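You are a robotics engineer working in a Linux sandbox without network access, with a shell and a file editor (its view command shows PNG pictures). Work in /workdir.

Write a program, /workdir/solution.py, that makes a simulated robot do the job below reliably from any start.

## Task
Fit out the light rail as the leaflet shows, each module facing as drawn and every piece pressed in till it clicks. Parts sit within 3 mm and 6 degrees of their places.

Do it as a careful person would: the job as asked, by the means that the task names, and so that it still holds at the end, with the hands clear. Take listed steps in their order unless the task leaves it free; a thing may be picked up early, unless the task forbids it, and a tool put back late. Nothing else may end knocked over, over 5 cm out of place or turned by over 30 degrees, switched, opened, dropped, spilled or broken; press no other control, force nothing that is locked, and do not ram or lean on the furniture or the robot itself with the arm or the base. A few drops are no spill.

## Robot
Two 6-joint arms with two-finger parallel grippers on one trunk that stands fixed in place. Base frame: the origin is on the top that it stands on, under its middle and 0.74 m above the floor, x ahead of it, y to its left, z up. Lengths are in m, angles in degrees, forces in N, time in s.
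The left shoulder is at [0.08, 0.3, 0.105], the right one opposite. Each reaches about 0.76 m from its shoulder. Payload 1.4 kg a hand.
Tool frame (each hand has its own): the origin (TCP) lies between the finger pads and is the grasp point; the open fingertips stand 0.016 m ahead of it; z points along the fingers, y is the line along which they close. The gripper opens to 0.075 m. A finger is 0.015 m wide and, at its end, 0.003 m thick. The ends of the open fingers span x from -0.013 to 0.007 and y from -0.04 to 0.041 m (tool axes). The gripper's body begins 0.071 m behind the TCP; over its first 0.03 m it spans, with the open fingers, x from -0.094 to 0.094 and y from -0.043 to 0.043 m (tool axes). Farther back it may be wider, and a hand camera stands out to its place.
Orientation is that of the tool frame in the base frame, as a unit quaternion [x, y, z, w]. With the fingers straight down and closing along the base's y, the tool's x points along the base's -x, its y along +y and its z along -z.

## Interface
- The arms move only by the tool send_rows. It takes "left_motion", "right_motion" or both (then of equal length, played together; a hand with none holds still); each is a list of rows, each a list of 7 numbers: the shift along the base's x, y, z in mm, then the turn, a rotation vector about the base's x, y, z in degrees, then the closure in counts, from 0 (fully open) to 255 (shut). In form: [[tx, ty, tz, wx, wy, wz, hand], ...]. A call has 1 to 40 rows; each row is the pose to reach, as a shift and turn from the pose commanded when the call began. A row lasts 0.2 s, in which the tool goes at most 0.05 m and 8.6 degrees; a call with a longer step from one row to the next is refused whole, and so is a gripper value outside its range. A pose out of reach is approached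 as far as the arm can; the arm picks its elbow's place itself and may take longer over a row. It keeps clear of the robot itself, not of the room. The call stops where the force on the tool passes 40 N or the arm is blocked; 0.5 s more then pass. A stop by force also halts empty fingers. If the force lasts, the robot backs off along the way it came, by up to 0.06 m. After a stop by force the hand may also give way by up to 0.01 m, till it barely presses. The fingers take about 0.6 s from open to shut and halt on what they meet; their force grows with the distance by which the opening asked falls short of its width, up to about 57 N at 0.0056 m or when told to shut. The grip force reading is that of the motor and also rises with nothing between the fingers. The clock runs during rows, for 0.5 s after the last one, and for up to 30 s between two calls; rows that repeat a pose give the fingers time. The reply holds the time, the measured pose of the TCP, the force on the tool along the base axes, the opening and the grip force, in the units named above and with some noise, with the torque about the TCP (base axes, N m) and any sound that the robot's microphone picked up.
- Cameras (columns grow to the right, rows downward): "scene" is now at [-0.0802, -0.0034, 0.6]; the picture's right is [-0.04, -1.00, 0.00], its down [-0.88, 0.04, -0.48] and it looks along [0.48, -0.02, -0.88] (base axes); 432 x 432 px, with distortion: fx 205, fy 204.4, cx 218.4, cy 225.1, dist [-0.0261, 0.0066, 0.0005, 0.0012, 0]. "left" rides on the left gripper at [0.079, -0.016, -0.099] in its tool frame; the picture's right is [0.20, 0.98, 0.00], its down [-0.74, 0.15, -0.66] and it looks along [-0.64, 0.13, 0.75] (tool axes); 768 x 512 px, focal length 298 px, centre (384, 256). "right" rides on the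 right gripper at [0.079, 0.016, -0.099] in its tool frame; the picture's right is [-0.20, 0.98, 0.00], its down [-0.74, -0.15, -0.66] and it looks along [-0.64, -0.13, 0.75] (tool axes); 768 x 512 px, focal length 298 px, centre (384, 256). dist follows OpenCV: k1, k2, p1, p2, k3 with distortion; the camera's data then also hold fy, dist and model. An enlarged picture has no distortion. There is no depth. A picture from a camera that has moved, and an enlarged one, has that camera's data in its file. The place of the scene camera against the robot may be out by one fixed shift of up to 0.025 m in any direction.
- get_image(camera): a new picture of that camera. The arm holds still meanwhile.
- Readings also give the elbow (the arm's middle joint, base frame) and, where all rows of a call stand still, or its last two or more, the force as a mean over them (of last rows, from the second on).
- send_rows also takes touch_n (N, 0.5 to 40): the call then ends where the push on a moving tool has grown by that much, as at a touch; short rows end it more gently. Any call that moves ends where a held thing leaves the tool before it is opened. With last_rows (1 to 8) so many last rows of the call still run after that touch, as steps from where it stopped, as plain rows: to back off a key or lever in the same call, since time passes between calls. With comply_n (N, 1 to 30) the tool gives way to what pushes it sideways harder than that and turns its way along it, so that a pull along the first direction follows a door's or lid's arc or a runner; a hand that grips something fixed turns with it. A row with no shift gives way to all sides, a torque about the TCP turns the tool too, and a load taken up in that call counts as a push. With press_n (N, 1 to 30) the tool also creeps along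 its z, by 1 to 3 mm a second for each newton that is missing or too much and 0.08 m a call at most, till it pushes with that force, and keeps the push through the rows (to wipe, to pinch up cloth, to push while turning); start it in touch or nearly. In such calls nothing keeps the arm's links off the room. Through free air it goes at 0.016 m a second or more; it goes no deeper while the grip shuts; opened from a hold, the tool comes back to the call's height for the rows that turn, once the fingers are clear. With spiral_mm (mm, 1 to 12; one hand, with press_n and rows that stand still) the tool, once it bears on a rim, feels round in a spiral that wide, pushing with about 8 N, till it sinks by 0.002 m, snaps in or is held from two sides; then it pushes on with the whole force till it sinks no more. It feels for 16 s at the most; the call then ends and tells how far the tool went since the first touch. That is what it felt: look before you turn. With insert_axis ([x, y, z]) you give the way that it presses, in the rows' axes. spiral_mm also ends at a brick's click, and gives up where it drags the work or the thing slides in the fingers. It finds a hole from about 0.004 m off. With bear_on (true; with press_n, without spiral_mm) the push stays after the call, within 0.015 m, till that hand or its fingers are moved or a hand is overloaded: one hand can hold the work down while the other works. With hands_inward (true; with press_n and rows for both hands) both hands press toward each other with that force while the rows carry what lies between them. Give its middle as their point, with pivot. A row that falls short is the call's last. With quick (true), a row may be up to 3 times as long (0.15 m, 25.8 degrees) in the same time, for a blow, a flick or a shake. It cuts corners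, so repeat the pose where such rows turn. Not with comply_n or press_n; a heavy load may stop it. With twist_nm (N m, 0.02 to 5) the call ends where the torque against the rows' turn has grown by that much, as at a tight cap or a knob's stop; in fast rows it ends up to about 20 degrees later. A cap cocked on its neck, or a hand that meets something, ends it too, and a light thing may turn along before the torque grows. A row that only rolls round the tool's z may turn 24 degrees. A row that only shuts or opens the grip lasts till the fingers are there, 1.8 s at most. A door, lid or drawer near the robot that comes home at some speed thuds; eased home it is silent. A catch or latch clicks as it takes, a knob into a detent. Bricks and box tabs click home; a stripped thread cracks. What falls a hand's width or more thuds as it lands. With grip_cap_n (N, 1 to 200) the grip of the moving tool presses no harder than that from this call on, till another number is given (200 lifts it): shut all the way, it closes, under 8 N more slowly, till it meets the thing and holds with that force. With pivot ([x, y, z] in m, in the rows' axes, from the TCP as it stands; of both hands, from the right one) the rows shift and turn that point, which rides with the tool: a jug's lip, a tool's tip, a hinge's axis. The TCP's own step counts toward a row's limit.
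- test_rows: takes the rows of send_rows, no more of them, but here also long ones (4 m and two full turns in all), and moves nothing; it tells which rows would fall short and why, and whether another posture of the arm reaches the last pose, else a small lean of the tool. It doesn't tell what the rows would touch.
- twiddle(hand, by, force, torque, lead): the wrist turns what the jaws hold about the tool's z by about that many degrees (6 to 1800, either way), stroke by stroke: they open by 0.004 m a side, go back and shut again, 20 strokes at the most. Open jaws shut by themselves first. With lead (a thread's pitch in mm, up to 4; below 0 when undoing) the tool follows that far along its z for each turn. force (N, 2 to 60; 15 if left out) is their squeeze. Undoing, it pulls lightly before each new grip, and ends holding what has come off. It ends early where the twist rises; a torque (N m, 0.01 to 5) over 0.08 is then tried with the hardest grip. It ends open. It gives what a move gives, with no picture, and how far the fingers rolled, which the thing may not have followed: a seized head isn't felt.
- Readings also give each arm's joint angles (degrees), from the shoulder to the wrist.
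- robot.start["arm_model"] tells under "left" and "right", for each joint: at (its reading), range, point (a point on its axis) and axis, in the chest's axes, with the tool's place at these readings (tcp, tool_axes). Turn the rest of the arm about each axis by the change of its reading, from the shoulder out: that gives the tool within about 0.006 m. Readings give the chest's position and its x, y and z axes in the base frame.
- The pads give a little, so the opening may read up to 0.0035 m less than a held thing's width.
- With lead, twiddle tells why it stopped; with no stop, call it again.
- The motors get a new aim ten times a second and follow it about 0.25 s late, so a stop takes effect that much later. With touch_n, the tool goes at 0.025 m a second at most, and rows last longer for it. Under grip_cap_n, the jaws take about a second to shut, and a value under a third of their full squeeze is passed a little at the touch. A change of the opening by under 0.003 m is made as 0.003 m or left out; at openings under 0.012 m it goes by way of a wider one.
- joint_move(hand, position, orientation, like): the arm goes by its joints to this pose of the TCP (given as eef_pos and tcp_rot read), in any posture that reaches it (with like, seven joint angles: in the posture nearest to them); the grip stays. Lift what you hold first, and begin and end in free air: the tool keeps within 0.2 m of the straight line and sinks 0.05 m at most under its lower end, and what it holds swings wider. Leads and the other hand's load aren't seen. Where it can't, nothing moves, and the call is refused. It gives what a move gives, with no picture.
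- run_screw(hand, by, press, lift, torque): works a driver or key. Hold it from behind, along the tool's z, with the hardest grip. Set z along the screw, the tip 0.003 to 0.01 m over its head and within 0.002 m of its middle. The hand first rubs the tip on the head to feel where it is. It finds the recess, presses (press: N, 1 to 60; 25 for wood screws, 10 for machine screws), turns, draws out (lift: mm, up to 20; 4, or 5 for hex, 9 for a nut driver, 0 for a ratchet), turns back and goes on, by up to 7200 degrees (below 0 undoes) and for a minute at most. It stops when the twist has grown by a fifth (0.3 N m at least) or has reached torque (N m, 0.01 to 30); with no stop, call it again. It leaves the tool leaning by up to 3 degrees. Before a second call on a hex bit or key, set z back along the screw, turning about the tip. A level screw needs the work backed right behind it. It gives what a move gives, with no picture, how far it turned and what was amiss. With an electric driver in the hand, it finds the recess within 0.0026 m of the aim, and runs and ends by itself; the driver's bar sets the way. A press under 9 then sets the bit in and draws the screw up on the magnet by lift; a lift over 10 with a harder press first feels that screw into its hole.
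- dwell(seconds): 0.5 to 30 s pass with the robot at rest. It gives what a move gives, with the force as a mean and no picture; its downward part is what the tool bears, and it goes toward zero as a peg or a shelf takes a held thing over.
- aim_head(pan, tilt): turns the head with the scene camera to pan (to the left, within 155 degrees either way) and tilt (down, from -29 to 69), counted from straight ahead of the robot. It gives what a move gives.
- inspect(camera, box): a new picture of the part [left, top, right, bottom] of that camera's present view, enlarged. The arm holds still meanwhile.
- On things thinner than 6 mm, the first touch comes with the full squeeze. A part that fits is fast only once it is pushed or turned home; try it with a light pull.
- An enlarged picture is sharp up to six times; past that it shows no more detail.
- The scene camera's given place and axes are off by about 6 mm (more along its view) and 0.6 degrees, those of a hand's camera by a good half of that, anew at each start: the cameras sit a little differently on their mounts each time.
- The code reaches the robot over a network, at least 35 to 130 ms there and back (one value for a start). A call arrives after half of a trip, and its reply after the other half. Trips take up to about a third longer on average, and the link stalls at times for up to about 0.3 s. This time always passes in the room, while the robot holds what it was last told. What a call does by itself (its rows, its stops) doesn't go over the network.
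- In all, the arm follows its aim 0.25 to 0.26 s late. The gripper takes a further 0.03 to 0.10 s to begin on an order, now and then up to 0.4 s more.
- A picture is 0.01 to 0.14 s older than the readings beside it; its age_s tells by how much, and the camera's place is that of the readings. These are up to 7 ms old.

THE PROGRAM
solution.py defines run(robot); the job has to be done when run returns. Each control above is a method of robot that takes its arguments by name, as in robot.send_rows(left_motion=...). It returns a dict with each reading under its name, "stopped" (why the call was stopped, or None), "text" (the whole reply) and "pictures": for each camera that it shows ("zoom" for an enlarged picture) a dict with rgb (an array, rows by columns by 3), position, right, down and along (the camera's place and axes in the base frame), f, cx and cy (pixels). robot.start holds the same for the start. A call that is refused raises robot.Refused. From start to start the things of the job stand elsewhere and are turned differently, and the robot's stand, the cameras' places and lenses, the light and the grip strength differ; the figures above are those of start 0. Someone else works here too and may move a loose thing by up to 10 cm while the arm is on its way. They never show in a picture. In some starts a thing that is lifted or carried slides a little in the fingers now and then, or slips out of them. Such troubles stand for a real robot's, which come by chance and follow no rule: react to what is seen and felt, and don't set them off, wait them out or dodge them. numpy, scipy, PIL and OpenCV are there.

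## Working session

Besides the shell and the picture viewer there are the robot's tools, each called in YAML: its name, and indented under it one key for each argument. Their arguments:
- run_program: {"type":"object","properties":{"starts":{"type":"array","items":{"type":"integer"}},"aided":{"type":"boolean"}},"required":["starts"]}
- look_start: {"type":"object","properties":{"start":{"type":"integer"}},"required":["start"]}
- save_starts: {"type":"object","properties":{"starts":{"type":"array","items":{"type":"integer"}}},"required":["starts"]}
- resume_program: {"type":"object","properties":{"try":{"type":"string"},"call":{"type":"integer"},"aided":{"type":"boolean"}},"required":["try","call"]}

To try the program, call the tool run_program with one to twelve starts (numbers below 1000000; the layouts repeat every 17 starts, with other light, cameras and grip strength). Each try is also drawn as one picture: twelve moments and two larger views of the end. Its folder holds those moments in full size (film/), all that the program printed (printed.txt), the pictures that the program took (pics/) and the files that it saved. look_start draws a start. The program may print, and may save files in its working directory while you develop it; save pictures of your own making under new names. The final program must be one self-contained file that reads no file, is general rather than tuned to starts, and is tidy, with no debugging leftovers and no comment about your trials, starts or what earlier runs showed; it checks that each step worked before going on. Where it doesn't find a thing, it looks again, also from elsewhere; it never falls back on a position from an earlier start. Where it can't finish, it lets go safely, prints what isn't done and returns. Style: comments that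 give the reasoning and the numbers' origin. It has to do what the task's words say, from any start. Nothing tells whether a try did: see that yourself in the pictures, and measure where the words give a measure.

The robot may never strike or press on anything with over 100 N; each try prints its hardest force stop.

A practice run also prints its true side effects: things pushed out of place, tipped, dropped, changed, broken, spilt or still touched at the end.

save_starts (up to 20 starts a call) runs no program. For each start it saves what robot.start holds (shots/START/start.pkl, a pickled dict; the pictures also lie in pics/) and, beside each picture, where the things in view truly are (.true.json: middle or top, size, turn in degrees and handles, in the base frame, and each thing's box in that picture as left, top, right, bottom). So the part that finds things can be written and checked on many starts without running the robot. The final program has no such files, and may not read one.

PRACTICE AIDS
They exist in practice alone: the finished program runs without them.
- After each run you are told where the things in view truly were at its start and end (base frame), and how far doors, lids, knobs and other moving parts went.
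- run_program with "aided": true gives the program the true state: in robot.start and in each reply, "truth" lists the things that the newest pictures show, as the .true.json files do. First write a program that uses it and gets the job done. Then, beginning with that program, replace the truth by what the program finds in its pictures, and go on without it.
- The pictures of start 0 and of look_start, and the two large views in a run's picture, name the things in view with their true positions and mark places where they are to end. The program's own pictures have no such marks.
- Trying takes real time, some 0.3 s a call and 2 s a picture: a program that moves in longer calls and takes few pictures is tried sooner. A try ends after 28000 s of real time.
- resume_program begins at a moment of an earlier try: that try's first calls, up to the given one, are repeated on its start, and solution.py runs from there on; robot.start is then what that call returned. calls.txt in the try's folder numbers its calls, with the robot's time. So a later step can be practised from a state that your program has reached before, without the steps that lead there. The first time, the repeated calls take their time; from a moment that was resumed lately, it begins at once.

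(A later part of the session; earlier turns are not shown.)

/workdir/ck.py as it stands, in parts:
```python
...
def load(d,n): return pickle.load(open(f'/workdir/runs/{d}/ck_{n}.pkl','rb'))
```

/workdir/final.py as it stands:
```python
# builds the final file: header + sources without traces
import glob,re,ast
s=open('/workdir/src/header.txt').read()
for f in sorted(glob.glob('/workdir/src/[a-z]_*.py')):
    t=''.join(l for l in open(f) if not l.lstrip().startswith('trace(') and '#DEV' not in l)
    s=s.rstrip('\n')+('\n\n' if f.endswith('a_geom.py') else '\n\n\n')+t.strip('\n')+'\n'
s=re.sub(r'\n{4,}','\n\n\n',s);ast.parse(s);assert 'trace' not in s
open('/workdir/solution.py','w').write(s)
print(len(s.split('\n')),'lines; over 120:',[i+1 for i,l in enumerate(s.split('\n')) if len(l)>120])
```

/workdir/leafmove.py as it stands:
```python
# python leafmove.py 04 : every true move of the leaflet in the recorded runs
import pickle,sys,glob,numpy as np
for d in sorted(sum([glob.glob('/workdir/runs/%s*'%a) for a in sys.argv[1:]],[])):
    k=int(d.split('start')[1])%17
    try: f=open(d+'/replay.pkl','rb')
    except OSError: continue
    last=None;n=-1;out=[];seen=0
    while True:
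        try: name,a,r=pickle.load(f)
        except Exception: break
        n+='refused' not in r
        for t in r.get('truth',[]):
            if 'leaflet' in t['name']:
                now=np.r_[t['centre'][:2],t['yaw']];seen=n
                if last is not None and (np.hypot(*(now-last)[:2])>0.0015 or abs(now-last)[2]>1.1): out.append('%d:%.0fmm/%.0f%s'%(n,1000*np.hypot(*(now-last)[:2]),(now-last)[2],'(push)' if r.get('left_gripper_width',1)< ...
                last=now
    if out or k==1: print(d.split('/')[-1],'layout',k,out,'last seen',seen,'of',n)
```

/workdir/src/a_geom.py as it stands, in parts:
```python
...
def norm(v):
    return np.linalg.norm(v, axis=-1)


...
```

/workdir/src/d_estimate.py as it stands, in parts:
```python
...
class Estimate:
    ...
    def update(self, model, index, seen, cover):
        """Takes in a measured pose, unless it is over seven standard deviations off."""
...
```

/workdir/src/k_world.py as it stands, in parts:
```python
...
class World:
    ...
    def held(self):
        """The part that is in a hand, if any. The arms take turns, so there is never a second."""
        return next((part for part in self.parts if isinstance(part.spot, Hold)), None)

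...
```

run_program:
  starts: [229,230,231,232,233,234,236,237]
  aided: true

```text
start 229: the program ran to its end; ended at 727 s after 499 calls; force stops 0; side effects: none; picture: runs/056_start229/film.png
truly, at the start (base frame, m): feed module middle [0.175, 0.062, 0.013], turned -19.0 degrees; green light module middle [0.382, 0.015, 0.016], turned -122.0 degrees; red light module middle [0.46, 0.418, 0.016], turned -138.0 degrees; white light module middle [0.438, 0.225, 0.016], turned 101.0 degrees; yellow light module middle [0.675, 0.348, 0.016], turned 93.0 degrees; purple light module middle [0.284, 0.317, 0.016], turned -77.0 degrees; end cap middle [0.544, 0.288, 0.011], turned 117.0 degrees; end cap middle [0.565, 0.2, 0.011], turned 90.0 degrees; light rail leaflet middle [0.634, -0.018, 0.133], turned -138.0 degrees
truly, at the end (base frame, m): feed module middle [0.488, 0.368, 0.021], turned -135.0 degrees; green light module middle [0.444, 0.324, 0.024], turned -135.0 degrees; red light module middle [0.4, 0.28, 0.024], turned -135.0 degrees; white light module middle [0.357, 0.236, 0.024], turned -135.0 degrees; yellow light module middle [0.313, 0.192, 0.024], turned -135.0 degrees; purple light module middle [0.269, 0.148, 0.024], turned -135.0 degrees; end cap middle [0.238, 0.118, 0.023], turned 45.0 degrees; end cap middle [0.519, 0.398, 0.023], turned -135.0 degrees
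DONE {'the left arm stopped: stopped in row 4 (left ': 1} real 477

start 230: the program ran to its end; ended at 630 s after 454 calls; force stops 0; side effects: none; picture: runs/056_start230/film.png
truly, at the start (base frame, m): feed module middle [0.264, 0.038, 0.013], turned -30.0 degrees; green light module middle [0.337, -0.062, 0.016], turned 143.0 degrees; red light module middle [0.624, 0.449, 0.016], turned -159.0 degrees; white light module middle [0.056, 0.109, 0.016], turned 73.0 degrees; yellow light module middle [0.598, 0.669, 0.016], turned -44.0 degrees; purple light module middle [0.348, 0.328, 0.016], turned 144.0 degrees; end cap middle [0.425, 0.413, 0.011], turned -54.0 degrees; end cap middle [0.525, 0.278, 0.011], turned -93.0 degrees; light rail leaflet middle [0.645, 0.064, 0.133], turned -154.0 degrees
truly, at the end (base frame, m): feed module middle [0.488, 0.368, 0.021], turned -135.0 degrees; green light module middle [0.444, 0.323, 0.024], turned -135.0 degrees; red light module middle [0.4, 0.28, 0.024], turned -135.0 degrees; white light module middle [0.357, 0.236, 0.024], turned -135.0 degrees; yellow light module middle [0.313, 0.193, 0.024], turned -135.0 degrees; purple light module middle [0.269, 0.148, 0.024], turned -135.0 degrees; end cap middle [0.238, 0.118, 0.023], turned 45.0 degrees; end cap middle [0.519, 0.399, 0.023], turned -135.0 degrees
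DONE {} real 429

start 231: the program ran to its end; ended at 758 s after 491 calls; force stops 0; side effects: none; picture: runs/056_start231/film.png
truly, at the start (base frame, m): feed module middle [0.188, -0.633, 0.013], turned -72.0 degrees; green light module middle [0.346, -0.623, 0.016], turned -26.0 degrees; red light module middle [0.376, -0.205, 0.016], turned -92.0 degrees; white light module middle [0.184, -0.366, 0.016], turned 92.0 degrees; yellow light module middle [0.312, 0.091, 0.016], turned 138.0 degrees; purple light module middle [0.223, 0.154, 0.016], turned -103.0 degrees; end cap middle [0.409, -0.063, 0.011], turned -121.0 degrees; end cap middle [0.372, -0.324, 0.011], turned -158.0 degrees; light rail leaflet middle [0.592, -0.27, 0.133], turned -86.0 degrees
truly, at the end (base frame, m): feed module middle [0.235, -0.045, 0.021], turned -90.0 degrees; green light module middle [0.235, -0.107, 0.024], turned -90.0 degrees; red light module middle [0.235, -0.169, 0.024], turned -90.0 degrees; white light module middle [0.235, -0.231, 0.024], turned -90.0 degrees; yellow light module middle [0.235, -0.293, 0.024], turned -90.0 degrees; purple light module middle [0.235, -0.355, 0.024], turned -90.0 degrees; end cap middle [0.235, -0.001, 0.023], turned 90.0 degrees; end cap middle [0.235, -0.399, 0.023], turned 90.0 degrees
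DONE {} real 473

start 232: the program ran to its end; ended at 619 s after 427 calls; force stops 2, the hardest at 40 N; side effects: none; picture: runs/056_start232/film.png
truly, at the start (base frame, m): feed module middle [0.321, -0.093, 0.013], turned -8.0 degrees; red light module middle [0.296, -0.003, 0.016], turned 62.0 degrees; white light module middle [0.384, -0.011, 0.016], turned 9.0 degrees; yellow light module middle [0.168, 0.037, 0.016], turned -88.0 degrees; purple light module middle [0.325, 0.092, 0.016], turned 89.0 degrees; end cap middle [0.413, 0.145, 0.011], turned -29.0 degrees; end cap middle [0.355, -0.468, 0.011], turned 124.0 degrees; light rail leaflet middle [0.581, -0.015, 0.133], turned -85.0 degrees
truly, at the end (base frame, m): feed module middle [0.235, 0.055, 0.021], turned -90.0 degrees; green light module middle [0.235, -0.007, 0.024], turned -90.0 degrees; red light module middle [0.235, -0.069, 0.024], turned -90.0 degrees; white light module middle [0.235, -0.131, 0.024], turned -90.0 degrees; yellow light module middle [0.235, -0.193, 0.024], turned -90.0 degrees; purple light module middle [0.235, -0.255, 0.024], turned -90.0 degrees; end cap middle [0.235, 0.099, 0.023], turned 90.0 degrees; end cap middle [0.235, -0.299, 0.023], turned 90.0 degrees
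DONE {'the left arm stopped: stopped in row 4 (left ': 2} real 394

start 233: the program ran to its end; ended at 702 s after 491 calls; force stops 0; side effects: none; picture: runs/056_start233/film.png
truly, at the start (base frame, m): feed module middle [0.221, -0.057, 0.013], turned -138.0 degrees; green light module middle [0.17, -0.197, 0.016], turned -19.0 degrees; red light module middle [0.264, 0.224, 0.016], turned -38.0 degrees; white light module middle [-0.059, 0.134, 0.016], turned 137.0 degrees; yellow light module middle [0.681, 0.337, 0.016], turned -141.0 degrees; purple light module middle [0.51, 0.389, 0.016], turned -35.0 degrees; end cap middle [0.471, 0.166, 0.011], turned 56.0 degrees; end cap middle [0.358, 0.04, 0.011], turned 105.0 degrees; light rail leaflet middle [0.557, -0.009, 0.133], turned -138.0 degrees
truly, at the end (base frame, m): feed module middle [0.417, 0.297, 0.021], turned -135.0 degrees; green light module middle [0.374, 0.253, 0.024], turned -135.0 degrees; red light module middle [0.329, 0.209, 0.024], turned -135.0 degrees; white light module middle [0.286, 0.166, 0.025], turned -135.0 degrees; yellow light module middle [0.242, 0.122, 0.024], turned -135.0 degrees; purple light module middle [0.198, 0.078, 0.024], turned -135.0 degrees; end cap middle [0.448, 0.328, 0.023], turned 45.0 degrees; end cap middle [0.167, 0.047, 0.023], turned 45.0 degrees
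DONE {'the left arm stopped: stopped in row 6 (left ': 1} real 461

start 234: the program ran to its end; ended at 736 s after 499 calls; force stops 0; side effects: none; picture: runs/056_start234/film.png
truly, at the start (base frame, m): feed module middle [0.106, 0.027, 0.013], turned 47.0 degrees; green light module middle [0.199, 0.0, 0.016], turned -119.0 degrees; red light module middle [0.548, 0.502, 0.016], turned 82.0 degrees; white light module middle [0.486, 0.209, 0.016], turned 97.0 degrees; yellow light module middle [0.327, 0.283, 0.016], turned -141.0 degrees; purple light module middle [0.636, 0.391, 0.016], turned -35.0 degrees; end cap middle [0.724, 0.439, 0.011], turned 176.0 degrees; end cap middle [0.39, 0.106, 0.011], turned 166.0 degrees; light rail leaflet middle [0.568, 0.011, 0.133], turned -128.0 degrees
truly, at the end (base frame, m): feed module middle [0.488, 0.367, 0.021], turned -135.0 degrees; green light module middle [0.444, 0.324, 0.024], turned -135.0 degrees; red light module middle [0.4, 0.28, 0.024], turned -135.0 degrees; white light module middle [0.357, 0.236, 0.024], turned -135.0 degrees; yellow light module middle [0.313, 0.193, 0.024], turned -135.0 degrees; purple light module middle [0.269, 0.149, 0.024], turned -135.0 degrees; end cap middle [0.238, 0.117, 0.023], turned -135.0 degrees; end cap middle [0.519, 0.399, 0.023], turned 45.0 degrees
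DONE {"the yellow module isn't where it was": 1} real 468

start 236: the program ran to its end; ended at 693 s after 462 calls; force stops 0; side effects: none; picture: runs/056_start236/film.png
truly, at the start (base frame, m): feed module middle [0.225, -0.057, 0.013], turned -38.0 degrees; green light module middle [0.287, -0.203, 0.016], turned -2.0 degrees; red light module middle [0.269, 0.318, 0.016], turned -4.0 degrees; white light module middle [0.075, 0.097, 0.016], turned 74.0 degrees; yellow light module middle [0.577, 0.56, 0.016], turned -57.0 degrees; purple light module middle [0.324, 0.113, 0.016], turned 72.0 degrees; end cap middle [0.539, 0.401, 0.011], turned -67.0 degrees; end cap middle [0.516, 0.266, 0.011], turned -67.0 degrees; light rail leaflet middle [0.561, -0.025, 0.133], turned -145.0 degrees
truly, at the end (base frame, m): feed module middle [0.417, 0.297, 0.021], turned -135.0 degrees; green light module middle [0.373, 0.253, 0.024], turned -135.0 degrees; red light module middle [0.329, 0.209, 0.024], turned -135.0 degrees; white light module middle [0.286, 0.166, 0.024], turned -135.0 degrees; yellow light module middle [0.242, 0.121, 0.024], turned -135.0 degrees; purple light module middle [0.198, 0.078, 0.025], turned -135.0 degrees; end cap middle [0.167, 0.047, 0.023], turned 45.0 degrees; end cap middle [0.448, 0.328, 0.023], turned -135.0 degrees
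DONE {} real 435

start 237: the program ran to its end; ended at 701 s after 463 calls; force stops 0; side effects: none; picture: runs/056_start237/film.png
truly, at the start (base frame, m): feed module middle [0.025, -0.123, 0.013], turned -70.0 degrees; green light module middle [0.308, 0.078, 0.016], turned 37.0 degrees; red light module middle [0.262, 0.282, 0.016], turned 54.0 degrees; white light module middle [0.477, 0.207, 0.016], turned -145.0 degrees; yellow light module middle [0.379, 0.371, 0.016], turned -148.0 degrees; purple light module middle [0.543, 0.289, 0.016], turned 89.0 degrees; end cap middle [0.48, 0.396, 0.011], turned 88.0 degrees; end cap middle [0.177, -0.017, 0.011], turned -55.0 degrees; light rail leaflet middle [0.529, -0.051, 0.133], turned -120.0 degrees
truly, at the end (base frame, m): feed module middle [0.417, 0.297, 0.021], turned -135.0 degrees; green light module middle [0.373, 0.253, 0.024], turned -135.0 degrees; red light module middle [0.33, 0.209, 0.024], turned -135.0 degrees; white light module middle [0.285, 0.165, 0.024], turned -135.0 degrees; yellow light module middle [0.242, 0.121, 0.025], turned -135.0 degrees; purple light module middle [0.198, 0.077, 0.025], turned -135.0 degrees; end cap middle [0.448, 0.328, 0.023], turned -135.0 degrees; end cap middle [0.167, 0.046, 0.024], turned 45.0 degrees
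DONE {"the green module isn't where it was": 1} real 429
```

```bash
cd /workdir && export OMP_NUM_THREADS=1; python chk.py 056; python leafmove.py 056
```

```text
056_start229 ok  mm 1.0 deg 1 snaps 8 
056_start230 ok  mm 1.0 deg 1 snaps 8 
056_start231 ok  mm 0.5 deg 0 snaps 8 
056_start232 ok  mm 0.5 deg 0 snaps 8 
056_start233 ok  mm 1.1 deg 1 snaps 8 
056_start234 ok  mm 0.9 deg 0 snaps 8 
056_start236 ok  mm 1.0 deg 1 snaps 8 
056_start237 ok  mm 1.0 deg 1 snaps 8 
```

run_program:
  starts: [238,240,241,242,243,244,245,246]
  aided: true

```text
start 238: the program ran to its end; ended at 857 s after 517 calls; force stops 0; side effects: none; picture: runs/057_start238/film.png
truly, at the start (base frame, m): feed module middle [0.735, 0.383, 0.013], turned 100.0 degrees; green light module middle [0.541, 0.495, 0.016], turned -39.0 degrees; red light module middle [0.315, -0.045, 0.016], turned 165.0 degrees; white light module middle [0.284, 0.225, 0.016], turned 48.0 degrees; yellow light module middle [0.115, 0.045, 0.016], turned 155.0 degrees; purple light module middle [0.163, -0.184, 0.016], turned -179.0 degrees; end cap middle [0.24, 0.146, 0.011], turned 100.0 degrees; end cap middle [0.163, 0.184, 0.011], turned 19.0 degrees; light rail leaflet middle [0.266, 0.544, 0.133], turned 36.0 degrees
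truly, at the end (base frame, m): feed module middle [0.29, 0.127, 0.021], turned 45.0 degrees; green light module middle [0.333, 0.171, 0.024], turned 45.0 degrees; red light module middle [0.377, 0.215, 0.024], turned 45.0 degrees; white light module middle [0.421, 0.259, 0.024], turned 45.0 degrees; yellow light module middle [0.465, 0.302, 0.024], turned 45.0 degrees; purple light module middle [0.509, 0.346, 0.024], turned 45.0 degrees; end cap middle [0.54, 0.377, 0.023], turned -135.0 degrees; end cap middle [0.258, 0.096, 0.023], turned 45.0 degrees; light rail leaflet middle [0.266, 0.544, 0.133], turned 36.0 degrees
DONE {'the red module has been moved': 2} real 523

start 240: the program ran to its end; ended at 688 s after 451 calls; force stops 0; side effects: none; picture: runs/057_start240/film.png
truly, at the start (base frame, m): feed module middle [0.229, -0.478, 0.013], turned -153.0 degrees; green light module middle [0.32, -0.471, 0.016], turned 71.0 degrees; red light module middle [0.362, 0.109, 0.016], turned 67.0 degrees; white light module middle [0.374, -0.58, 0.016], turned 20.0 degrees; yellow light module middle [0.14, 0.194, 0.016], turned 161.0 degrees; purple light module middle [0.322, 0.264, 0.016], turned -103.0 degrees; end cap middle [0.336, -0.162, 0.011], turned 106.0 degrees; end cap middle [0.137, -0.412, 0.011], turned 58.0 degrees; light rail leaflet middle [0.546, -0.245, 0.133], turned -88.0 degrees
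truly, at the end (base frame, m): feed module middle [0.235, 0.005, 0.021], turned -90.0 degrees; green light module middle [0.235, -0.057, 0.024], turned -90.0 degrees; red light module middle [0.235, -0.119, 0.024], turned -90.0 degrees; white light module middle [0.235, -0.181, 0.024], turned -90.0 degrees; yellow light module middle [0.235, -0.243, 0.024], turned -90.0 degrees; purple light module middle [0.235, -0.305, 0.024], turned -90.0 degrees; end cap middle [0.235, 0.049, 0.023], turned -90.0 degrees; end cap middle [0.235, -0.349, 0.023], turned -90.0 degrees
DONE {"the purple module isn't where it was": 1, 'the right arm stopped: stopped in row 5 (righ': 1} real 454

start 241: the program ran to its end; ended at 697 s after 478 calls; force stops 0; side effects: none; picture: runs/057_start241/film.png
truly, at the start (base frame, m): feed module middle [0.221, -0.075, 0.013], turned 144.0 degrees; green light module middle [0.114, -0.143, 0.016], turned 109.0 degrees; red light module middle [0.523, 0.716, 0.016], turned 74.0 degrees; white light module middle [0.372, 0.04, 0.016], turned -74.0 degrees; yellow light module middle [0.532, 0.546, 0.016], turned -177.0 degrees; purple light module middle [0.329, 0.332, 0.016], turned -91.0 degrees; end cap middle [0.422, 0.15, 0.011], turned 101.0 degrees; end cap middle [0.178, 0.014, 0.011], turned -70.0 degrees; light rail leaflet middle [0.633, -0.029, 0.133], turned -130.0 degrees
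truly, at the end (base frame, m): feed module middle [0.488, 0.368, 0.021], turned -135.0 degrees; green light module middle [0.444, 0.323, 0.024], turned -135.0 degrees; red light module middle [0.401, 0.28, 0.024], turned -135.0 degrees; white light module middle [0.357, 0.236, 0.024], turned -135.0 degrees; yellow light module middle [0.313, 0.192, 0.024], turned -135.0 degrees; purple light module middle [0.268, 0.148, 0.024], turned -135.0 degrees; end cap middle [0.237, 0.117, 0.023], turned -135.0 degrees; end cap middle [0.519, 0.399, 0.023], turned -135.0 degrees
DONE {"the white module isn't where it was": 1} real 465

start 242: the program ran to its end; ended at 710 s after 477 calls; force stops 0; side effects: none; picture: runs/057_start242/film.png
truly, at the start (base frame, m): feed module middle [0.084, 0.081, 0.013], turned -5.0 degrees; green light module middle [0.115, -0.139, 0.016], turned 0.0 degrees; red light module middle [0.415, 0.193, 0.016], turned -24.0 degrees; white light module middle [0.177, -0.237, 0.016], turned -155.0 degrees; yellow light module middle [0.207, 0.16, 0.016], turned -145.0 degrees; purple light module middle [0.278, 0.08, 0.016], turned -144.0 degrees; end cap middle [0.211, -0.013, 0.011], turned -108.0 degrees; end cap middle [0.034, -0.087, 0.011], turned -97.0 degrees; light rail leaflet middle [0.538, -0.045, 0.133], turned -117.0 degrees
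truly, at the end (base frame, m): feed module middle [0.346, 0.226, 0.021], turned -135.0 degrees; green light module middle [0.303, 0.183, 0.024], turned -135.0 degrees; red light module middle [0.259, 0.138, 0.024], turned -135.0 degrees; white light module middle [0.215, 0.095, 0.024], turned -135.0 degrees; yellow light module middle [0.171, 0.051, 0.024], turned -135.0 degrees; purple light module middle [0.127, 0.007, 0.024], turned -135.0 degrees; end cap middle [0.377, 0.257, 0.023], turned -135.0 degrees; end cap middle [0.096, -0.024, 0.023], turned -135.0 degrees
DONE {"the feed module isn't where it was": 1} real 472

start 243: the program ran to its end; ended at 553 s after 383 calls; force stops 1, the hardest at 40 N; side effects: none; picture: runs/057_start243/film.png
truly, at the start (base frame, m): feed module middle [0.247, -0.16, 0.013], turned -131.0 degrees; green light module middle [-0.044, 0.149, 0.016], turned 101.0 degrees; red light module middle [0.245, 0.269, 0.016], turned -80.0 degrees; white light module middle [0.331, 0.13, 0.016], turned 131.0 degrees; yellow light module middle [0.625, 0.195, 0.016], turned 10.0 degrees; purple light module middle [0.453, 0.044, 0.016], turned 79.0 degrees; end cap middle [0.494, 0.481, 0.011], turned 106.0 degrees; end cap middle [0.307, 0.024, 0.011], turned 138.0 degrees; light rail leaflet middle [0.536, -0.091, 0.133], turned -135.0 degrees
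truly, at the end (base frame, m): feed module middle [0.417, 0.297, 0.021], turned -135.0 degrees; green light module middle [0.373, 0.253, 0.024], turned -135.0 degrees; red light module middle [0.329, 0.209, 0.024], turned -135.0 degrees; white light module middle [0.286, 0.166, 0.024], turned -135.0 degrees; yellow light module middle [0.242, 0.122, 0.024], turned -135.0 degrees; purple light module middle [0.198, 0.078, 0.024], turned -135.0 degrees; end cap middle [0.448, 0.328, 0.023], turned -135.0 degrees; end cap middle [0.167, 0.047, 0.023], turned -135.0 degrees
DONE {'the left arm stopped: stopped in row 4 (left ': 1} real 373

start 244: the program ran to its end; ended at 617 s after 411 calls; force stops 0; side effects: none; picture: runs/057_start244/film.png
truly, at the start (base frame, m): feed module middle [0.38, -0.286, 0.013], turned 92.0 degrees; green light module middle [0.166, -0.496, 0.016], turned -6.0 degrees; red light module middle [0.297, -0.072, 0.016], turned -149.0 degrees; white light module middle [0.327, -0.496, 0.016], turned -45.0 degrees; yellow light module middle [0.21, 0.16, 0.016], turned -138.0 degrees; purple light module middle [0.166, -0.016, 0.016], turned -125.0 degrees; end cap middle [0.294, -0.22, 0.011], turned -12.0 degrees; end cap middle [0.339, 0.043, 0.011], turned 103.0 degrees; light rail leaflet middle [0.572, -0.056, 0.133], turned -97.0 degrees
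truly, at the end (base frame, m): feed module middle [0.235, 0.055, 0.021], turned -90.0 degrees; green light module middle [0.235, -0.007, 0.024], turned -90.0 degrees; red light module middle [0.235, -0.069, 0.024], turned -90.0 degrees; white light module middle [0.235, -0.131, 0.024], turned -90.0 degrees; yellow light module middle [0.235, -0.193, 0.024], turned -90.0 degrees; purple light module middle [0.235, -0.255, 0.024], turned -90.0 degrees; end cap middle [0.235, -0.299, 0.023], turned 90.0 degrees; end cap middle [0.235, 0.099, 0.023], turned -90.0 degrees
DONE {} real 414

start 245: the program ran to its end; ended at 666 s after 428 calls; force stops 0; side effects: none; picture: runs/057_start245/film.png
truly, at the start (base frame, m): feed module middle [0.377, 0.07, 0.013], turned -37.0 degrees; green light module middle [0.119, -0.053, 0.016], turned 170.0 degrees; red light module middle [0.082, -0.456, 0.016], turned -164.0 degrees; white light module middle [0.162, 0.126, 0.016], turned 167.0 degrees; yellow light module middle [0.233, -0.612, 0.016], turned 68.0 degrees; purple light module middle [0.002, -0.596, 0.016], turned 141.0 degrees; end cap middle [0.306, -0.291, 0.011], turned 109.0 degrees; end cap middle [0.402, -0.116, 0.011], turned 115.0 degrees
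truly, at the end (base frame, m): feed module middle [0.215, -0.405, 0.021], turned 90.0 degrees; green light module middle [0.215, -0.343, 0.024], turned 90.0 degrees; red light module middle [0.215, -0.281, 0.025], turned 90.0 degrees; white light module middle [0.215, -0.219, 0.024], turned 90.0 degrees; yellow light module middle [0.215, -0.157, 0.024], turned 90.0 degrees; purple light module middle [0.215, -0.095, 0.025], turned 90.0 degrees; end cap middle [0.215, -0.449, 0.024], turned 90.0 degrees; end cap middle [0.215, -0.051, 0.023], turned -90.0 degrees
DONE {"the second end cap isn't where it was": 1} real 421

start 246: the program ran to its end; ended at 736 s after 509 calls; force stops 0; side effects: none; picture: runs/057_start246/film.png
truly, at the start (base frame, m): feed module middle [0.175, 0.062, 0.013], turned -19.0 degrees; green light module middle [0.382, 0.015, 0.016], turned -122.0 degrees; red light module middle [0.46, 0.418, 0.016], turned -138.0 degrees; white light module middle [0.438, 0.225, 0.016], turned 101.0 degrees; yellow light module middle [0.675, 0.348, 0.016], turned 93.0 degrees; purple light module middle [0.284, 0.317, 0.016], turned -77.0 degrees; end cap middle [0.544, 0.288, 0.011], turned 117.0 degrees; end cap middle [0.565, 0.2, 0.011], turned 90.0 degrees; light rail leaflet middle [0.634, -0.018, 0.133], turned -138.0 degrees
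truly, at the end (base frame, m): feed module middle [0.488, 0.368, 0.021], turned -135.0 degrees; green light module middle [0.444, 0.324, 0.024], turned -135.0 degrees; red light module middle [0.4, 0.28, 0.024], turned -135.0 degrees; white light module middle [0.357, 0.236, 0.024], turned -135.0 degrees; yellow light module middle [0.312, 0.192, 0.024], turned -135.0 degrees; purple light module middle [0.269, 0.149, 0.024], turned -135.0 degrees; end cap middle [0.238, 0.118, 0.023], turned 45.0 degrees; end cap middle [0.519, 0.398, 0.023], turned -135.0 degrees
DONE {'the left arm stopped: stopped in row 6 (left ': 2} real 486
```

```bash
cd /workdir && export OMP_NUM_THREADS=1; python chk.py 057; cat > knocks.py <<'E'
# python knocks.py 057 : true moves of parts that were not in the fingers
import pickle,sys,glob,numpy as np
for d in sorted(sum([glob.glob('/workdir/runs/%s*'%a) for a in sys.argv[1:]],[])):
    f=open(d+'/replay.pkl','rb');n=-1;last={};out=[];R={};held={};caps=[]
    while True:
        try: name,a,r=pickle.load(f)
        except Exception: break
        if 'refused' in r: continue
        n+=1;R.update({k:v for k,v in r.items() if k.endswith(('eef_pos','grasp_force'))})
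        T=r.get('truth',[]);cs=[t for t in T if t['name'].startswith('end')]
        if len(caps)<2 and len(cs)==2: caps=[np.array(t['centre']) for t in cs]
        for t in T:
            k=t['name'].split()[0];c=np.array(t['centre'])
            if k=='end':
                if len(caps)<2: continue
                if len(cs)==2:
                    o=np.array(cs[cs[0] is t]['centre']);i=int(np.linalg.norm(c-caps[1])+np.linalg.norm(o-caps[0])<np.linalg.norm(c-caps[0])+np.linalg.norm(o-caps[1]))
                else: i=int(np.argmin([np.linalg.norm(c-x) for x in caps]))
                caps[i]=c;k+=str(i)
            dist={s:np.linalg.norm(c-R[s+'_eef_pos']) for s in('left','right')};s=min(dist,key=dist.get)
            if dist[s]<0.06 and R[s+'_grasp_force']>20: held[k]=n
            if k in last and n-held.get(k,-9)>2:
                m=np.linalg.norm(c-last[k][0])*1000;dt=abs(t.get('tilt',0)-last[k][1])
                if (m>2.5 or dt>8) and last[k][2]>held.get(k,-9): out.append('%d:%s %.0fmm%s d%.0f'%(n,k,m,' TILT%.0f'%t['tilt'] if dt>8 else '',dist[s]*1000))
            last[k]=(c,t.get('tilt',0),n)
    print(d[-12:],' | '.join(out))
E
python knocks.py 055 056 057
```

```text
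057_start238 ok  mm 0.7 deg 1 snaps 8 
057_start240 ok  mm 0.5 deg 0 snaps 8 
057_start241 ok  mm 0.9 deg 1 snaps 8 
057_start242 ok  mm 0.7 deg 0 snaps 8 
057_start243 ok  mm 0.6 deg 0 snaps 8 
057_start244 ok  mm 0.5 deg 1 snaps 8 
057_start245 ok  mm 1.0 deg 2 snaps 8 
057_start246 ok  mm 0.9 deg 1 snaps 8 
055_start223 85:green 96mm d73
055_start224 413:end0 60mm d98 | 414:end0 3mm d100 | 415:end0 24mm d534
055_start225 
055_start226 
055_start227 
055_start256 80:light 33mm d220
055_start273 75:white 87mm d164 | 76:light 30mm d223
055_start290 72:light 31mm d224
056_start229 
056_start230 
056_start231 
056_start232 
056_start233 
056_start234 246:yellow 52mm d82
056_start236 
056_start237 142:green 55mm d69
057_start238 192:red 52mm d99
057_start240 283:purple 76mm d106 | 284:purple 4mm d109 | 285:purple 13mm d569
057_start241 95:white 94mm d283
057_start242 62:feed 60mm d98 | 64:feed 18mm d529
057_start243 
057_start244 
057_start245 80:end1 72mm d237
057_start246 182:red 54mm d100 | 183:red 13mm d106
```

run_program:
  starts: [247,248,249,250,251,252,253,254,307]
  aided: true

```text
start 247: the program ran to its end; ended at 695 s after 484 calls; force stops 2, the hardest at 40 N; side effects: none; picture: runs/058_start247/film.png
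truly, at the start (base frame, m): feed module middle [0.264, 0.038, 0.013], turned -30.0 degrees; green light module middle [0.337, -0.062, 0.016], turned 143.0 degrees; red light module middle [0.624, 0.449, 0.016], turned -159.0 degrees; white light module middle [0.056, 0.109, 0.016], turned 73.0 degrees; yellow light module middle [0.598, 0.669, 0.016], turned -44.0 degrees; purple light module middle [0.348, 0.328, 0.016], turned 144.0 degrees; end cap middle [0.425, 0.413, 0.011], turned -54.0 degrees; end cap middle [0.525, 0.278, 0.011], turned -93.0 degrees; light rail leaflet middle [0.645, 0.064, 0.133], turned -154.0 degrees
truly, at the end (base frame, m): feed module middle [0.488, 0.367, 0.021], turned -135.0 degrees; green light module middle [0.444, 0.324, 0.024], turned -135.0 degrees; red light module middle [0.4, 0.28, 0.025], turned -135.0 degrees; white light module middle [0.357, 0.236, 0.024], turned -135.0 degrees; yellow light module middle [0.312, 0.192, 0.024], turned -135.0 degrees; purple light module middle [0.269, 0.148, 0.024], turned -135.0 degrees; end cap middle [0.519, 0.399, 0.023], turned -135.0 degrees; end cap middle [0.238, 0.118, 0.023], turned 45.0 degrees
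DONE {'the left arm stopped: stopped in row 6 (left ': 1, 'the left arm stopped: stopped in row 4 (left ': 2, 'the left arm stopped: stopped in row 25 (left': 1} real 488

start 248: the program ran to its end; ended at 712 s after 481 calls; force stops 1, the hardest at 40 N; side effects: none; picture: runs/058_start248/film.png
truly, at the start (base frame, m): feed module middle [0.188, -0.633, 0.013], turned -72.0 degrees; green light module middle [0.346, -0.623, 0.016], turned -26.0 degrees; red light module middle [0.376, -0.205, 0.016], turned -92.0 degrees; white light module middle [0.184, -0.366, 0.016], turned 92.0 degrees; yellow light module middle [0.312, 0.091, 0.016], turned 138.0 degrees; purple light module middle [0.223, 0.154, 0.016], turned -103.0 degrees; end cap middle [0.409, -0.063, 0.011], turned -121.0 degrees; end cap middle [0.372, -0.324, 0.011], turned -158.0 degrees; light rail leaflet middle [0.592, -0.27, 0.133], turned -86.0 degrees
truly, at the end (base frame, m): feed module middle [0.235, -0.045, 0.021], turned -90.0 degrees; green light module middle [0.235, -0.107, 0.024], turned -90.0 degrees; red light module middle [0.235, -0.169, 0.024], turned -90.0 degrees; white light module middle [0.235, -0.231, 0.024], turned -90.0 degrees; yellow light module middle [0.235, -0.293, 0.024], turned -90.0 degrees; purple light module middle [0.235, -0.355, 0.024], turned -90.0 degrees; end cap middle [0.235, -0.001, 0.023], turned 90.0 degrees; end cap middle [0.235, -0.399, 0.023], turned 91.0 degrees
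DONE {'the right arm stopped: stopped in row 4 (righ': 1} real 484

start 249: the program ran to its end; ended at 656 s after 446 calls; force stops 0; side effects: none; picture: runs/058_start249/film.png
truly, at the start (base frame, m): feed module middle [0.321, -0.093, 0.013], turned -8.0 degrees; red light module middle [0.296, -0.003, 0.016], turned 62.0 degrees; white light module middle [0.384, -0.011, 0.016], turned 9.0 degrees; yellow light module middle [0.168, 0.037, 0.016], turned -88.0 degrees; purple light module middle [0.325, 0.092, 0.016], turned 89.0 degrees; end cap middle [0.413, 0.145, 0.011], turned -29.0 degrees; end cap middle [0.355, -0.468, 0.011], turned 124.0 degrees; light rail leaflet middle [0.581, -0.015, 0.133], turned -85.0 degrees
truly, at the end (base frame, m): feed module middle [0.235, 0.055, 0.021], turned -90.0 degrees; green light module middle [0.235, -0.007, 0.024], turned -90.0 degrees; red light module middle [0.235, -0.069, 0.024], turned -90.0 degrees; white light module middle [0.235, -0.131, 0.024], turned -90.0 degrees; yellow light module middle [0.235, -0.193, 0.024], turned -90.0 degrees; purple light module middle [0.235, -0.255, 0.024], turned -90.0 degrees; end cap middle [0.235, 0.099, 0.023], turned 90.0 degrees; end cap middle [0.235, -0.299, 0.023], turned 90.0 degrees
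DONE {} real 463

start 250: the program ran to its end; ended at 664 s after 454 calls; force stops 0; side effects: none; picture: runs/058_start250/film.png
truly, at the start (base frame, m): feed module middle [0.221, -0.057, 0.013], turned -138.0 degrees; green light module middle [0.17, -0.197, 0.016], turned -19.0 degrees; red light module middle [0.264, 0.224, 0.016], turned -38.0 degrees; white light module middle [-0.059, 0.134, 0.016], turned 137.0 degrees; yellow light module middle [0.681, 0.337, 0.016], turned -141.0 degrees; purple light module middle [0.51, 0.389, 0.016], turned -35.0 degrees; end cap middle [0.471, 0.166, 0.011], turned 56.0 degrees; end cap middle [0.358, 0.04, 0.011], turned 105.0 degrees; light rail leaflet middle [0.557, -0.009, 0.133], turned -138.0 degrees
truly, at the end (base frame, m): feed module middle [0.417, 0.297, 0.021], turned -135.0 degrees; green light module middle [0.373, 0.253, 0.024], turned -135.0 degrees; red light module middle [0.329, 0.209, 0.024], turned -135.0 degrees; white light module middle [0.286, 0.166, 0.024], turned -135.0 degrees; yellow light module middle [0.242, 0.121, 0.024], turned -135.0 degrees; purple light module middle [0.198, 0.077, 0.024], turned -135.0 degrees; end cap middle [0.448, 0.328, 0.023], turned 45.0 degrees; end cap middle [0.167, 0.047, 0.023], turned 45.0 degrees
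DONE {} real 458

start 251: the program ran to its end; ended at 764 s after 499 calls; force stops 0; side effects: none; picture: runs/058_start251/film.png
truly, at the start (base frame, m): feed module middle [0.106, 0.027, 0.013], turned 47.0 degrees; green light module middle [0.199, 0.0, 0.016], turned -119.0 degrees; red light module middle [0.548, 0.502, 0.016], turned 82.0 degrees; white light module middle [0.486, 0.209, 0.016], turned 97.0 degrees; yellow light module middle [0.327, 0.283, 0.016], turned -141.0 degrees; purple light module middle [0.636, 0.391, 0.016], turned -35.0 degrees; end cap middle [0.724, 0.439, 0.011], turned 176.0 degrees; end cap middle [0.39, 0.106, 0.011], turned 166.0 degrees; light rail leaflet middle [0.568, 0.011, 0.133], turned -128.0 degrees
truly, at the end (base frame, m): feed module middle [0.488, 0.367, 0.021], turned -135.0 degrees; green light module middle [0.444, 0.324, 0.024], turned -135.0 degrees; red light module middle [0.4, 0.28, 0.024], turned -135.0 degrees; white light module middle [0.357, 0.236, 0.024], turned -135.0 degrees; yellow light module middle [0.312, 0.192, 0.024], turned -135.0 degrees; purple light module middle [0.269, 0.149, 0.024], turned -135.0 degrees; end cap middle [0.238, 0.118, 0.023], turned -135.0 degrees; end cap middle [0.519, 0.399, 0.023], turned 45.0 degrees
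DONE {"the green module isn't where it was": 1} real 516

start 252: the program ran to its end; ended at 667 s after 422 calls; force stops 0; side effects: none; picture: runs/058_start252/film.png
truly, at the start (base frame, m): feed module middle [0.334, -0.127, 0.013], turned -106.0 degrees; green light module middle [0.107, 0.153, 0.016], turned 21.0 degrees; red light module middle [0.015, 0.655, 0.016], turned 158.0 degrees; white light module middle [0.354, 0.336, 0.016], turned 51.0 degrees; yellow light module middle [0.176, 0.465, 0.016], turned 17.0 degrees; purple light module middle [0.33, 0.528, 0.016], turned 150.0 degrees; end cap middle [0.341, 0.186, 0.011], turned -108.0 degrees; end cap middle [0.294, 0.05, 0.011], turned -156.0 degrees; light rail leaflet middle [0.552, 0.383, 0.133], turned -104.0 degrees
truly, at the end (base frame, m): feed module middle [0.235, 0.455, 0.021], turned -90.0 degrees; green light module middle [0.235, 0.393, 0.024], turned -90.0 degrees; red light module middle [0.235, 0.331, 0.024], turned -90.0 degrees; white light module middle [0.235, 0.269, 0.024], turned -90.0 degrees; yellow light module middle [0.235, 0.207, 0.024], turned -90.0 degrees; purple light module middle [0.235, 0.145, 0.024], turned -90.0 degrees; end cap middle [0.235, 0.499, 0.023], turned -90.0 degrees; end cap middle [0.235, 0.101, 0.023], turned 90.0 degrees; light rail leaflet middle [0.552, 0.383, 0.133], turned -104.0 degrees
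DONE {"the second end cap isn't where it was": 1} real 442

start 253: the program ran to its end; ended at 704 s after 470 calls; force stops 1, the hardest at 40 N; side effects: none; picture: runs/058_start253/film.png
truly, at the start (base frame, m): feed module middle [0.225, -0.057, 0.013], turned -38.0 degrees; green light module middle [0.287, -0.203, 0.016], turned -2.0 degrees; red light module middle [0.269, 0.318, 0.016], turned -4.0 degrees; white light module middle [0.075, 0.097, 0.016], turned 74.0 degrees; yellow light module middle [0.577, 0.56, 0.016], turned -57.0 degrees; purple light module middle [0.324, 0.113, 0.016], turned 72.0 degrees; end cap middle [0.539, 0.401, 0.011], turned -67.0 degrees; end cap middle [0.516, 0.266, 0.011], turned -67.0 degrees; light rail leaflet middle [0.561, -0.025, 0.133], turned -145.0 degrees
truly, at the end (base frame, m): feed module middle [0.417, 0.297, 0.021], turned -135.0 degrees; green light module middle [0.374, 0.253, 0.024], turned -135.0 degrees; red light module middle [0.329, 0.209, 0.024], turned -135.0 degrees; white light module middle [0.286, 0.166, 0.024], turned -135.0 degrees; yellow light module middle [0.242, 0.121, 0.024], turned -135.0 degrees; purple light module middle [0.198, 0.077, 0.024], turned -135.0 degrees; end cap middle [0.167, 0.046, 0.023], turned 45.0 degrees; end cap middle [0.449, 0.328, 0.023], turned -135.0 degrees
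DONE {"the feed module isn't where it was": 1, 'the left arm stopped: stopped in row 3 (left ': 1} real 476

start 254: the program ran to its end; ended at 610 s after 415 calls; force stops 0; side effects: none; picture: runs/058_start254/film.png
truly, at the start (base frame, m): feed module middle [0.025, -0.123, 0.013], turned -70.0 degrees; green light module middle [0.308, 0.078, 0.016], turned 37.0 degrees; red light module middle [0.262, 0.282, 0.016], turned 54.0 degrees; white light module middle [0.477, 0.207, 0.016], turned -145.0 degrees; yellow light module middle [0.379, 0.371, 0.016], turned -148.0 degrees; purple light module middle [0.543, 0.289, 0.016], turned 89.0 degrees; end cap middle [0.48, 0.396, 0.011], turned 88.0 degrees; end cap middle [0.177, -0.017, 0.011], turned -55.0 degrees; light rail leaflet middle [0.529, -0.051, 0.133], turned -120.0 degrees
truly, at the end (base frame, m): feed module middle [0.417, 0.297, 0.021], turned -135.0 degrees; green light module middle [0.373, 0.253, 0.024], turned -135.0 degrees; red light module middle [0.329, 0.209, 0.024], turned -135.0 degrees; white light module middle [0.285, 0.165, 0.024], turned -135.0 degrees; yellow light module middle [0.242, 0.121, 0.024], turned -135.0 degrees; purple light module middle [0.198, 0.077, 0.024], turned -135.0 degrees; end cap middle [0.448, 0.328, 0.024], turned -135.0 degrees; end cap middle [0.167, 0.047, 0.023], turned 45.0 degrees
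DONE {} real 414

start 307: the program ran to its end; ended at 748 s after 502 calls; force stops 0; side effects: none; picture: runs/058_start307/film.png
truly, at the start (base frame, m): feed module middle [0.698, 0.454, 0.013], turned 132.0 degrees; green light module middle [0.65, 0.261, 0.016], turned 127.0 degrees; red light module middle [0.123, -0.017, 0.016], turned 100.0 degrees; white light module middle [0.35, 0.262, 0.016], turned 165.0 degrees; yellow light module middle [0.367, -0.14, 0.016], turned 67.0 degrees; purple light module middle [0.251, -0.243, 0.016], turned 64.0 degrees; end cap middle [0.155, 0.079, 0.011], turned 67.0 degrees; end cap middle [0.325, 0.157, 0.011], turned 96.0 degrees; light rail leaflet middle [0.301, 0.507, 0.133], turned 52.0 degrees
truly, at the end (base frame, m): feed module middle [0.361, 0.057, 0.021], turned 45.0 degrees; green light module middle [0.404, 0.1, 0.024], turned 45.0 degrees; red light module middle [0.448, 0.144, 0.024], turned 45.0 degrees; white light module middle [0.492, 0.188, 0.024], turned 45.0 degrees; yellow light module middle [0.536, 0.232, 0.024], turned 45.0 degrees; purple light module middle [0.58, 0.276, 0.024], turned 45.0 degrees; end cap middle [0.33, 0.026, 0.023], turned -135.0 degrees; end cap middle [0.611, 0.307, 0.023], turned 45.0 degrees; light rail leaflet middle [0.284, 0.529, 0.133], turned 45.0 degrees
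DONE {} real 496
```

```bash
cd /workdir && export OMP_NUM_THREADS=1; python chk.py 058; python knocks.py 058
```

```text
058_start247 ok  mm 1.1 deg 1 snaps 8 
058_start248 ok  mm 0.5 deg 1 snaps 8 
058_start249 ok  mm 0.5 deg 1 snaps 8 
058_start250 ok  mm 0.9 deg 1 snaps 8 
058_start251 ok  mm 0.8 deg 0 snaps 8 
058_start252 ok  mm 0.5 deg 0 snaps 8 
058_start253 ok  mm 1.0 deg 1 snaps 8 
058_start254 ok  mm 1.0 deg 1 snaps 8 
058_start307 ok  mm 0.8 deg 1 snaps 8 
058_start247 
058_start248 
058_start249 
058_start250 
058_start251 104:green 60mm d90
058_start252 76:end1 68mm d156
058_start253 95:feed 64mm d97
058_start254 
058_start307 75:light 28mm d217
```

```bash
cd /workdir && ls && ls src bak && ls resume.txt 2>&1; python final.py && wc solution.py && diff -r src bak/src_r056 && echo same
```

```text
bak
base.py
bg.py
bodyfit.py
bodyfit2.py
bodyfit3.py
bodyfit4.py
build.sh
camchk.py
captilt.py
casecmp.py
casedump.py
caseeval.py
cases
caseview.py
chk.py
ck.py
cmd.py
collect.py
colours.py
cview.py
dbg2.py
dbg_hold.py
dev.py
drift.py
drops.py
ed.py
ev.sh
evholds.py
exp.py
exp_body.py
exp_cam.py
exp_common.py
exp_drop.py
exp_drop2.py
exp_head.py
exp_rib.py
exp_sing.py
expo.py
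final.py
fitmodel.py
fv.py
holds
hue.py
ins.py
kin.py
kin0.py
knocks.py
lay.pkl
leafev.py
leafmove.py
leafplan.py
leafrep.py
leafv.py
lg.sh
memprof.py
miss.py
mkholds.py
montage.py
nfit.txt
partfit.pkl
partfit.py
pics
pv.py
railfit.pkl
railfit.py
raw.py
ribrep.py
ribt.py
ribv.py
rp.py
rr.py
runs
sagdump.py
sagfit.py
sagpool.py
shots
solution.py
src
start0
stats.py
t.py
t52.py
t52b.py
t54.py
takestat.py
tipfit.py
tips.py
tplan.py
tq.py
tr.py
trueq.py
truths.pkl
tt.py
v
vholds.py
vis0.py
vis1.py
bak:
final_a.py
src_1854
src_1905
src_1945
src_2005
src_2130
src_2200
src_pull
src_r032
src_r034
src_r037
src_r042
src_r044
src_r046
src_r047
src_r048
src_r049
src_r054
src_r056

src:
a_geom.py
b_things.py
c_vision.py
d_estimate.py
e_arm.py
f_head.py
g_find.py
h_room.py
header.txt
i_plan.py
k_world.py
l_job.py
ls: cannot access 'resume.txt': No such file or directory
2386 lines; over 120: []
  2385  15608 122460 solution.py
same
```

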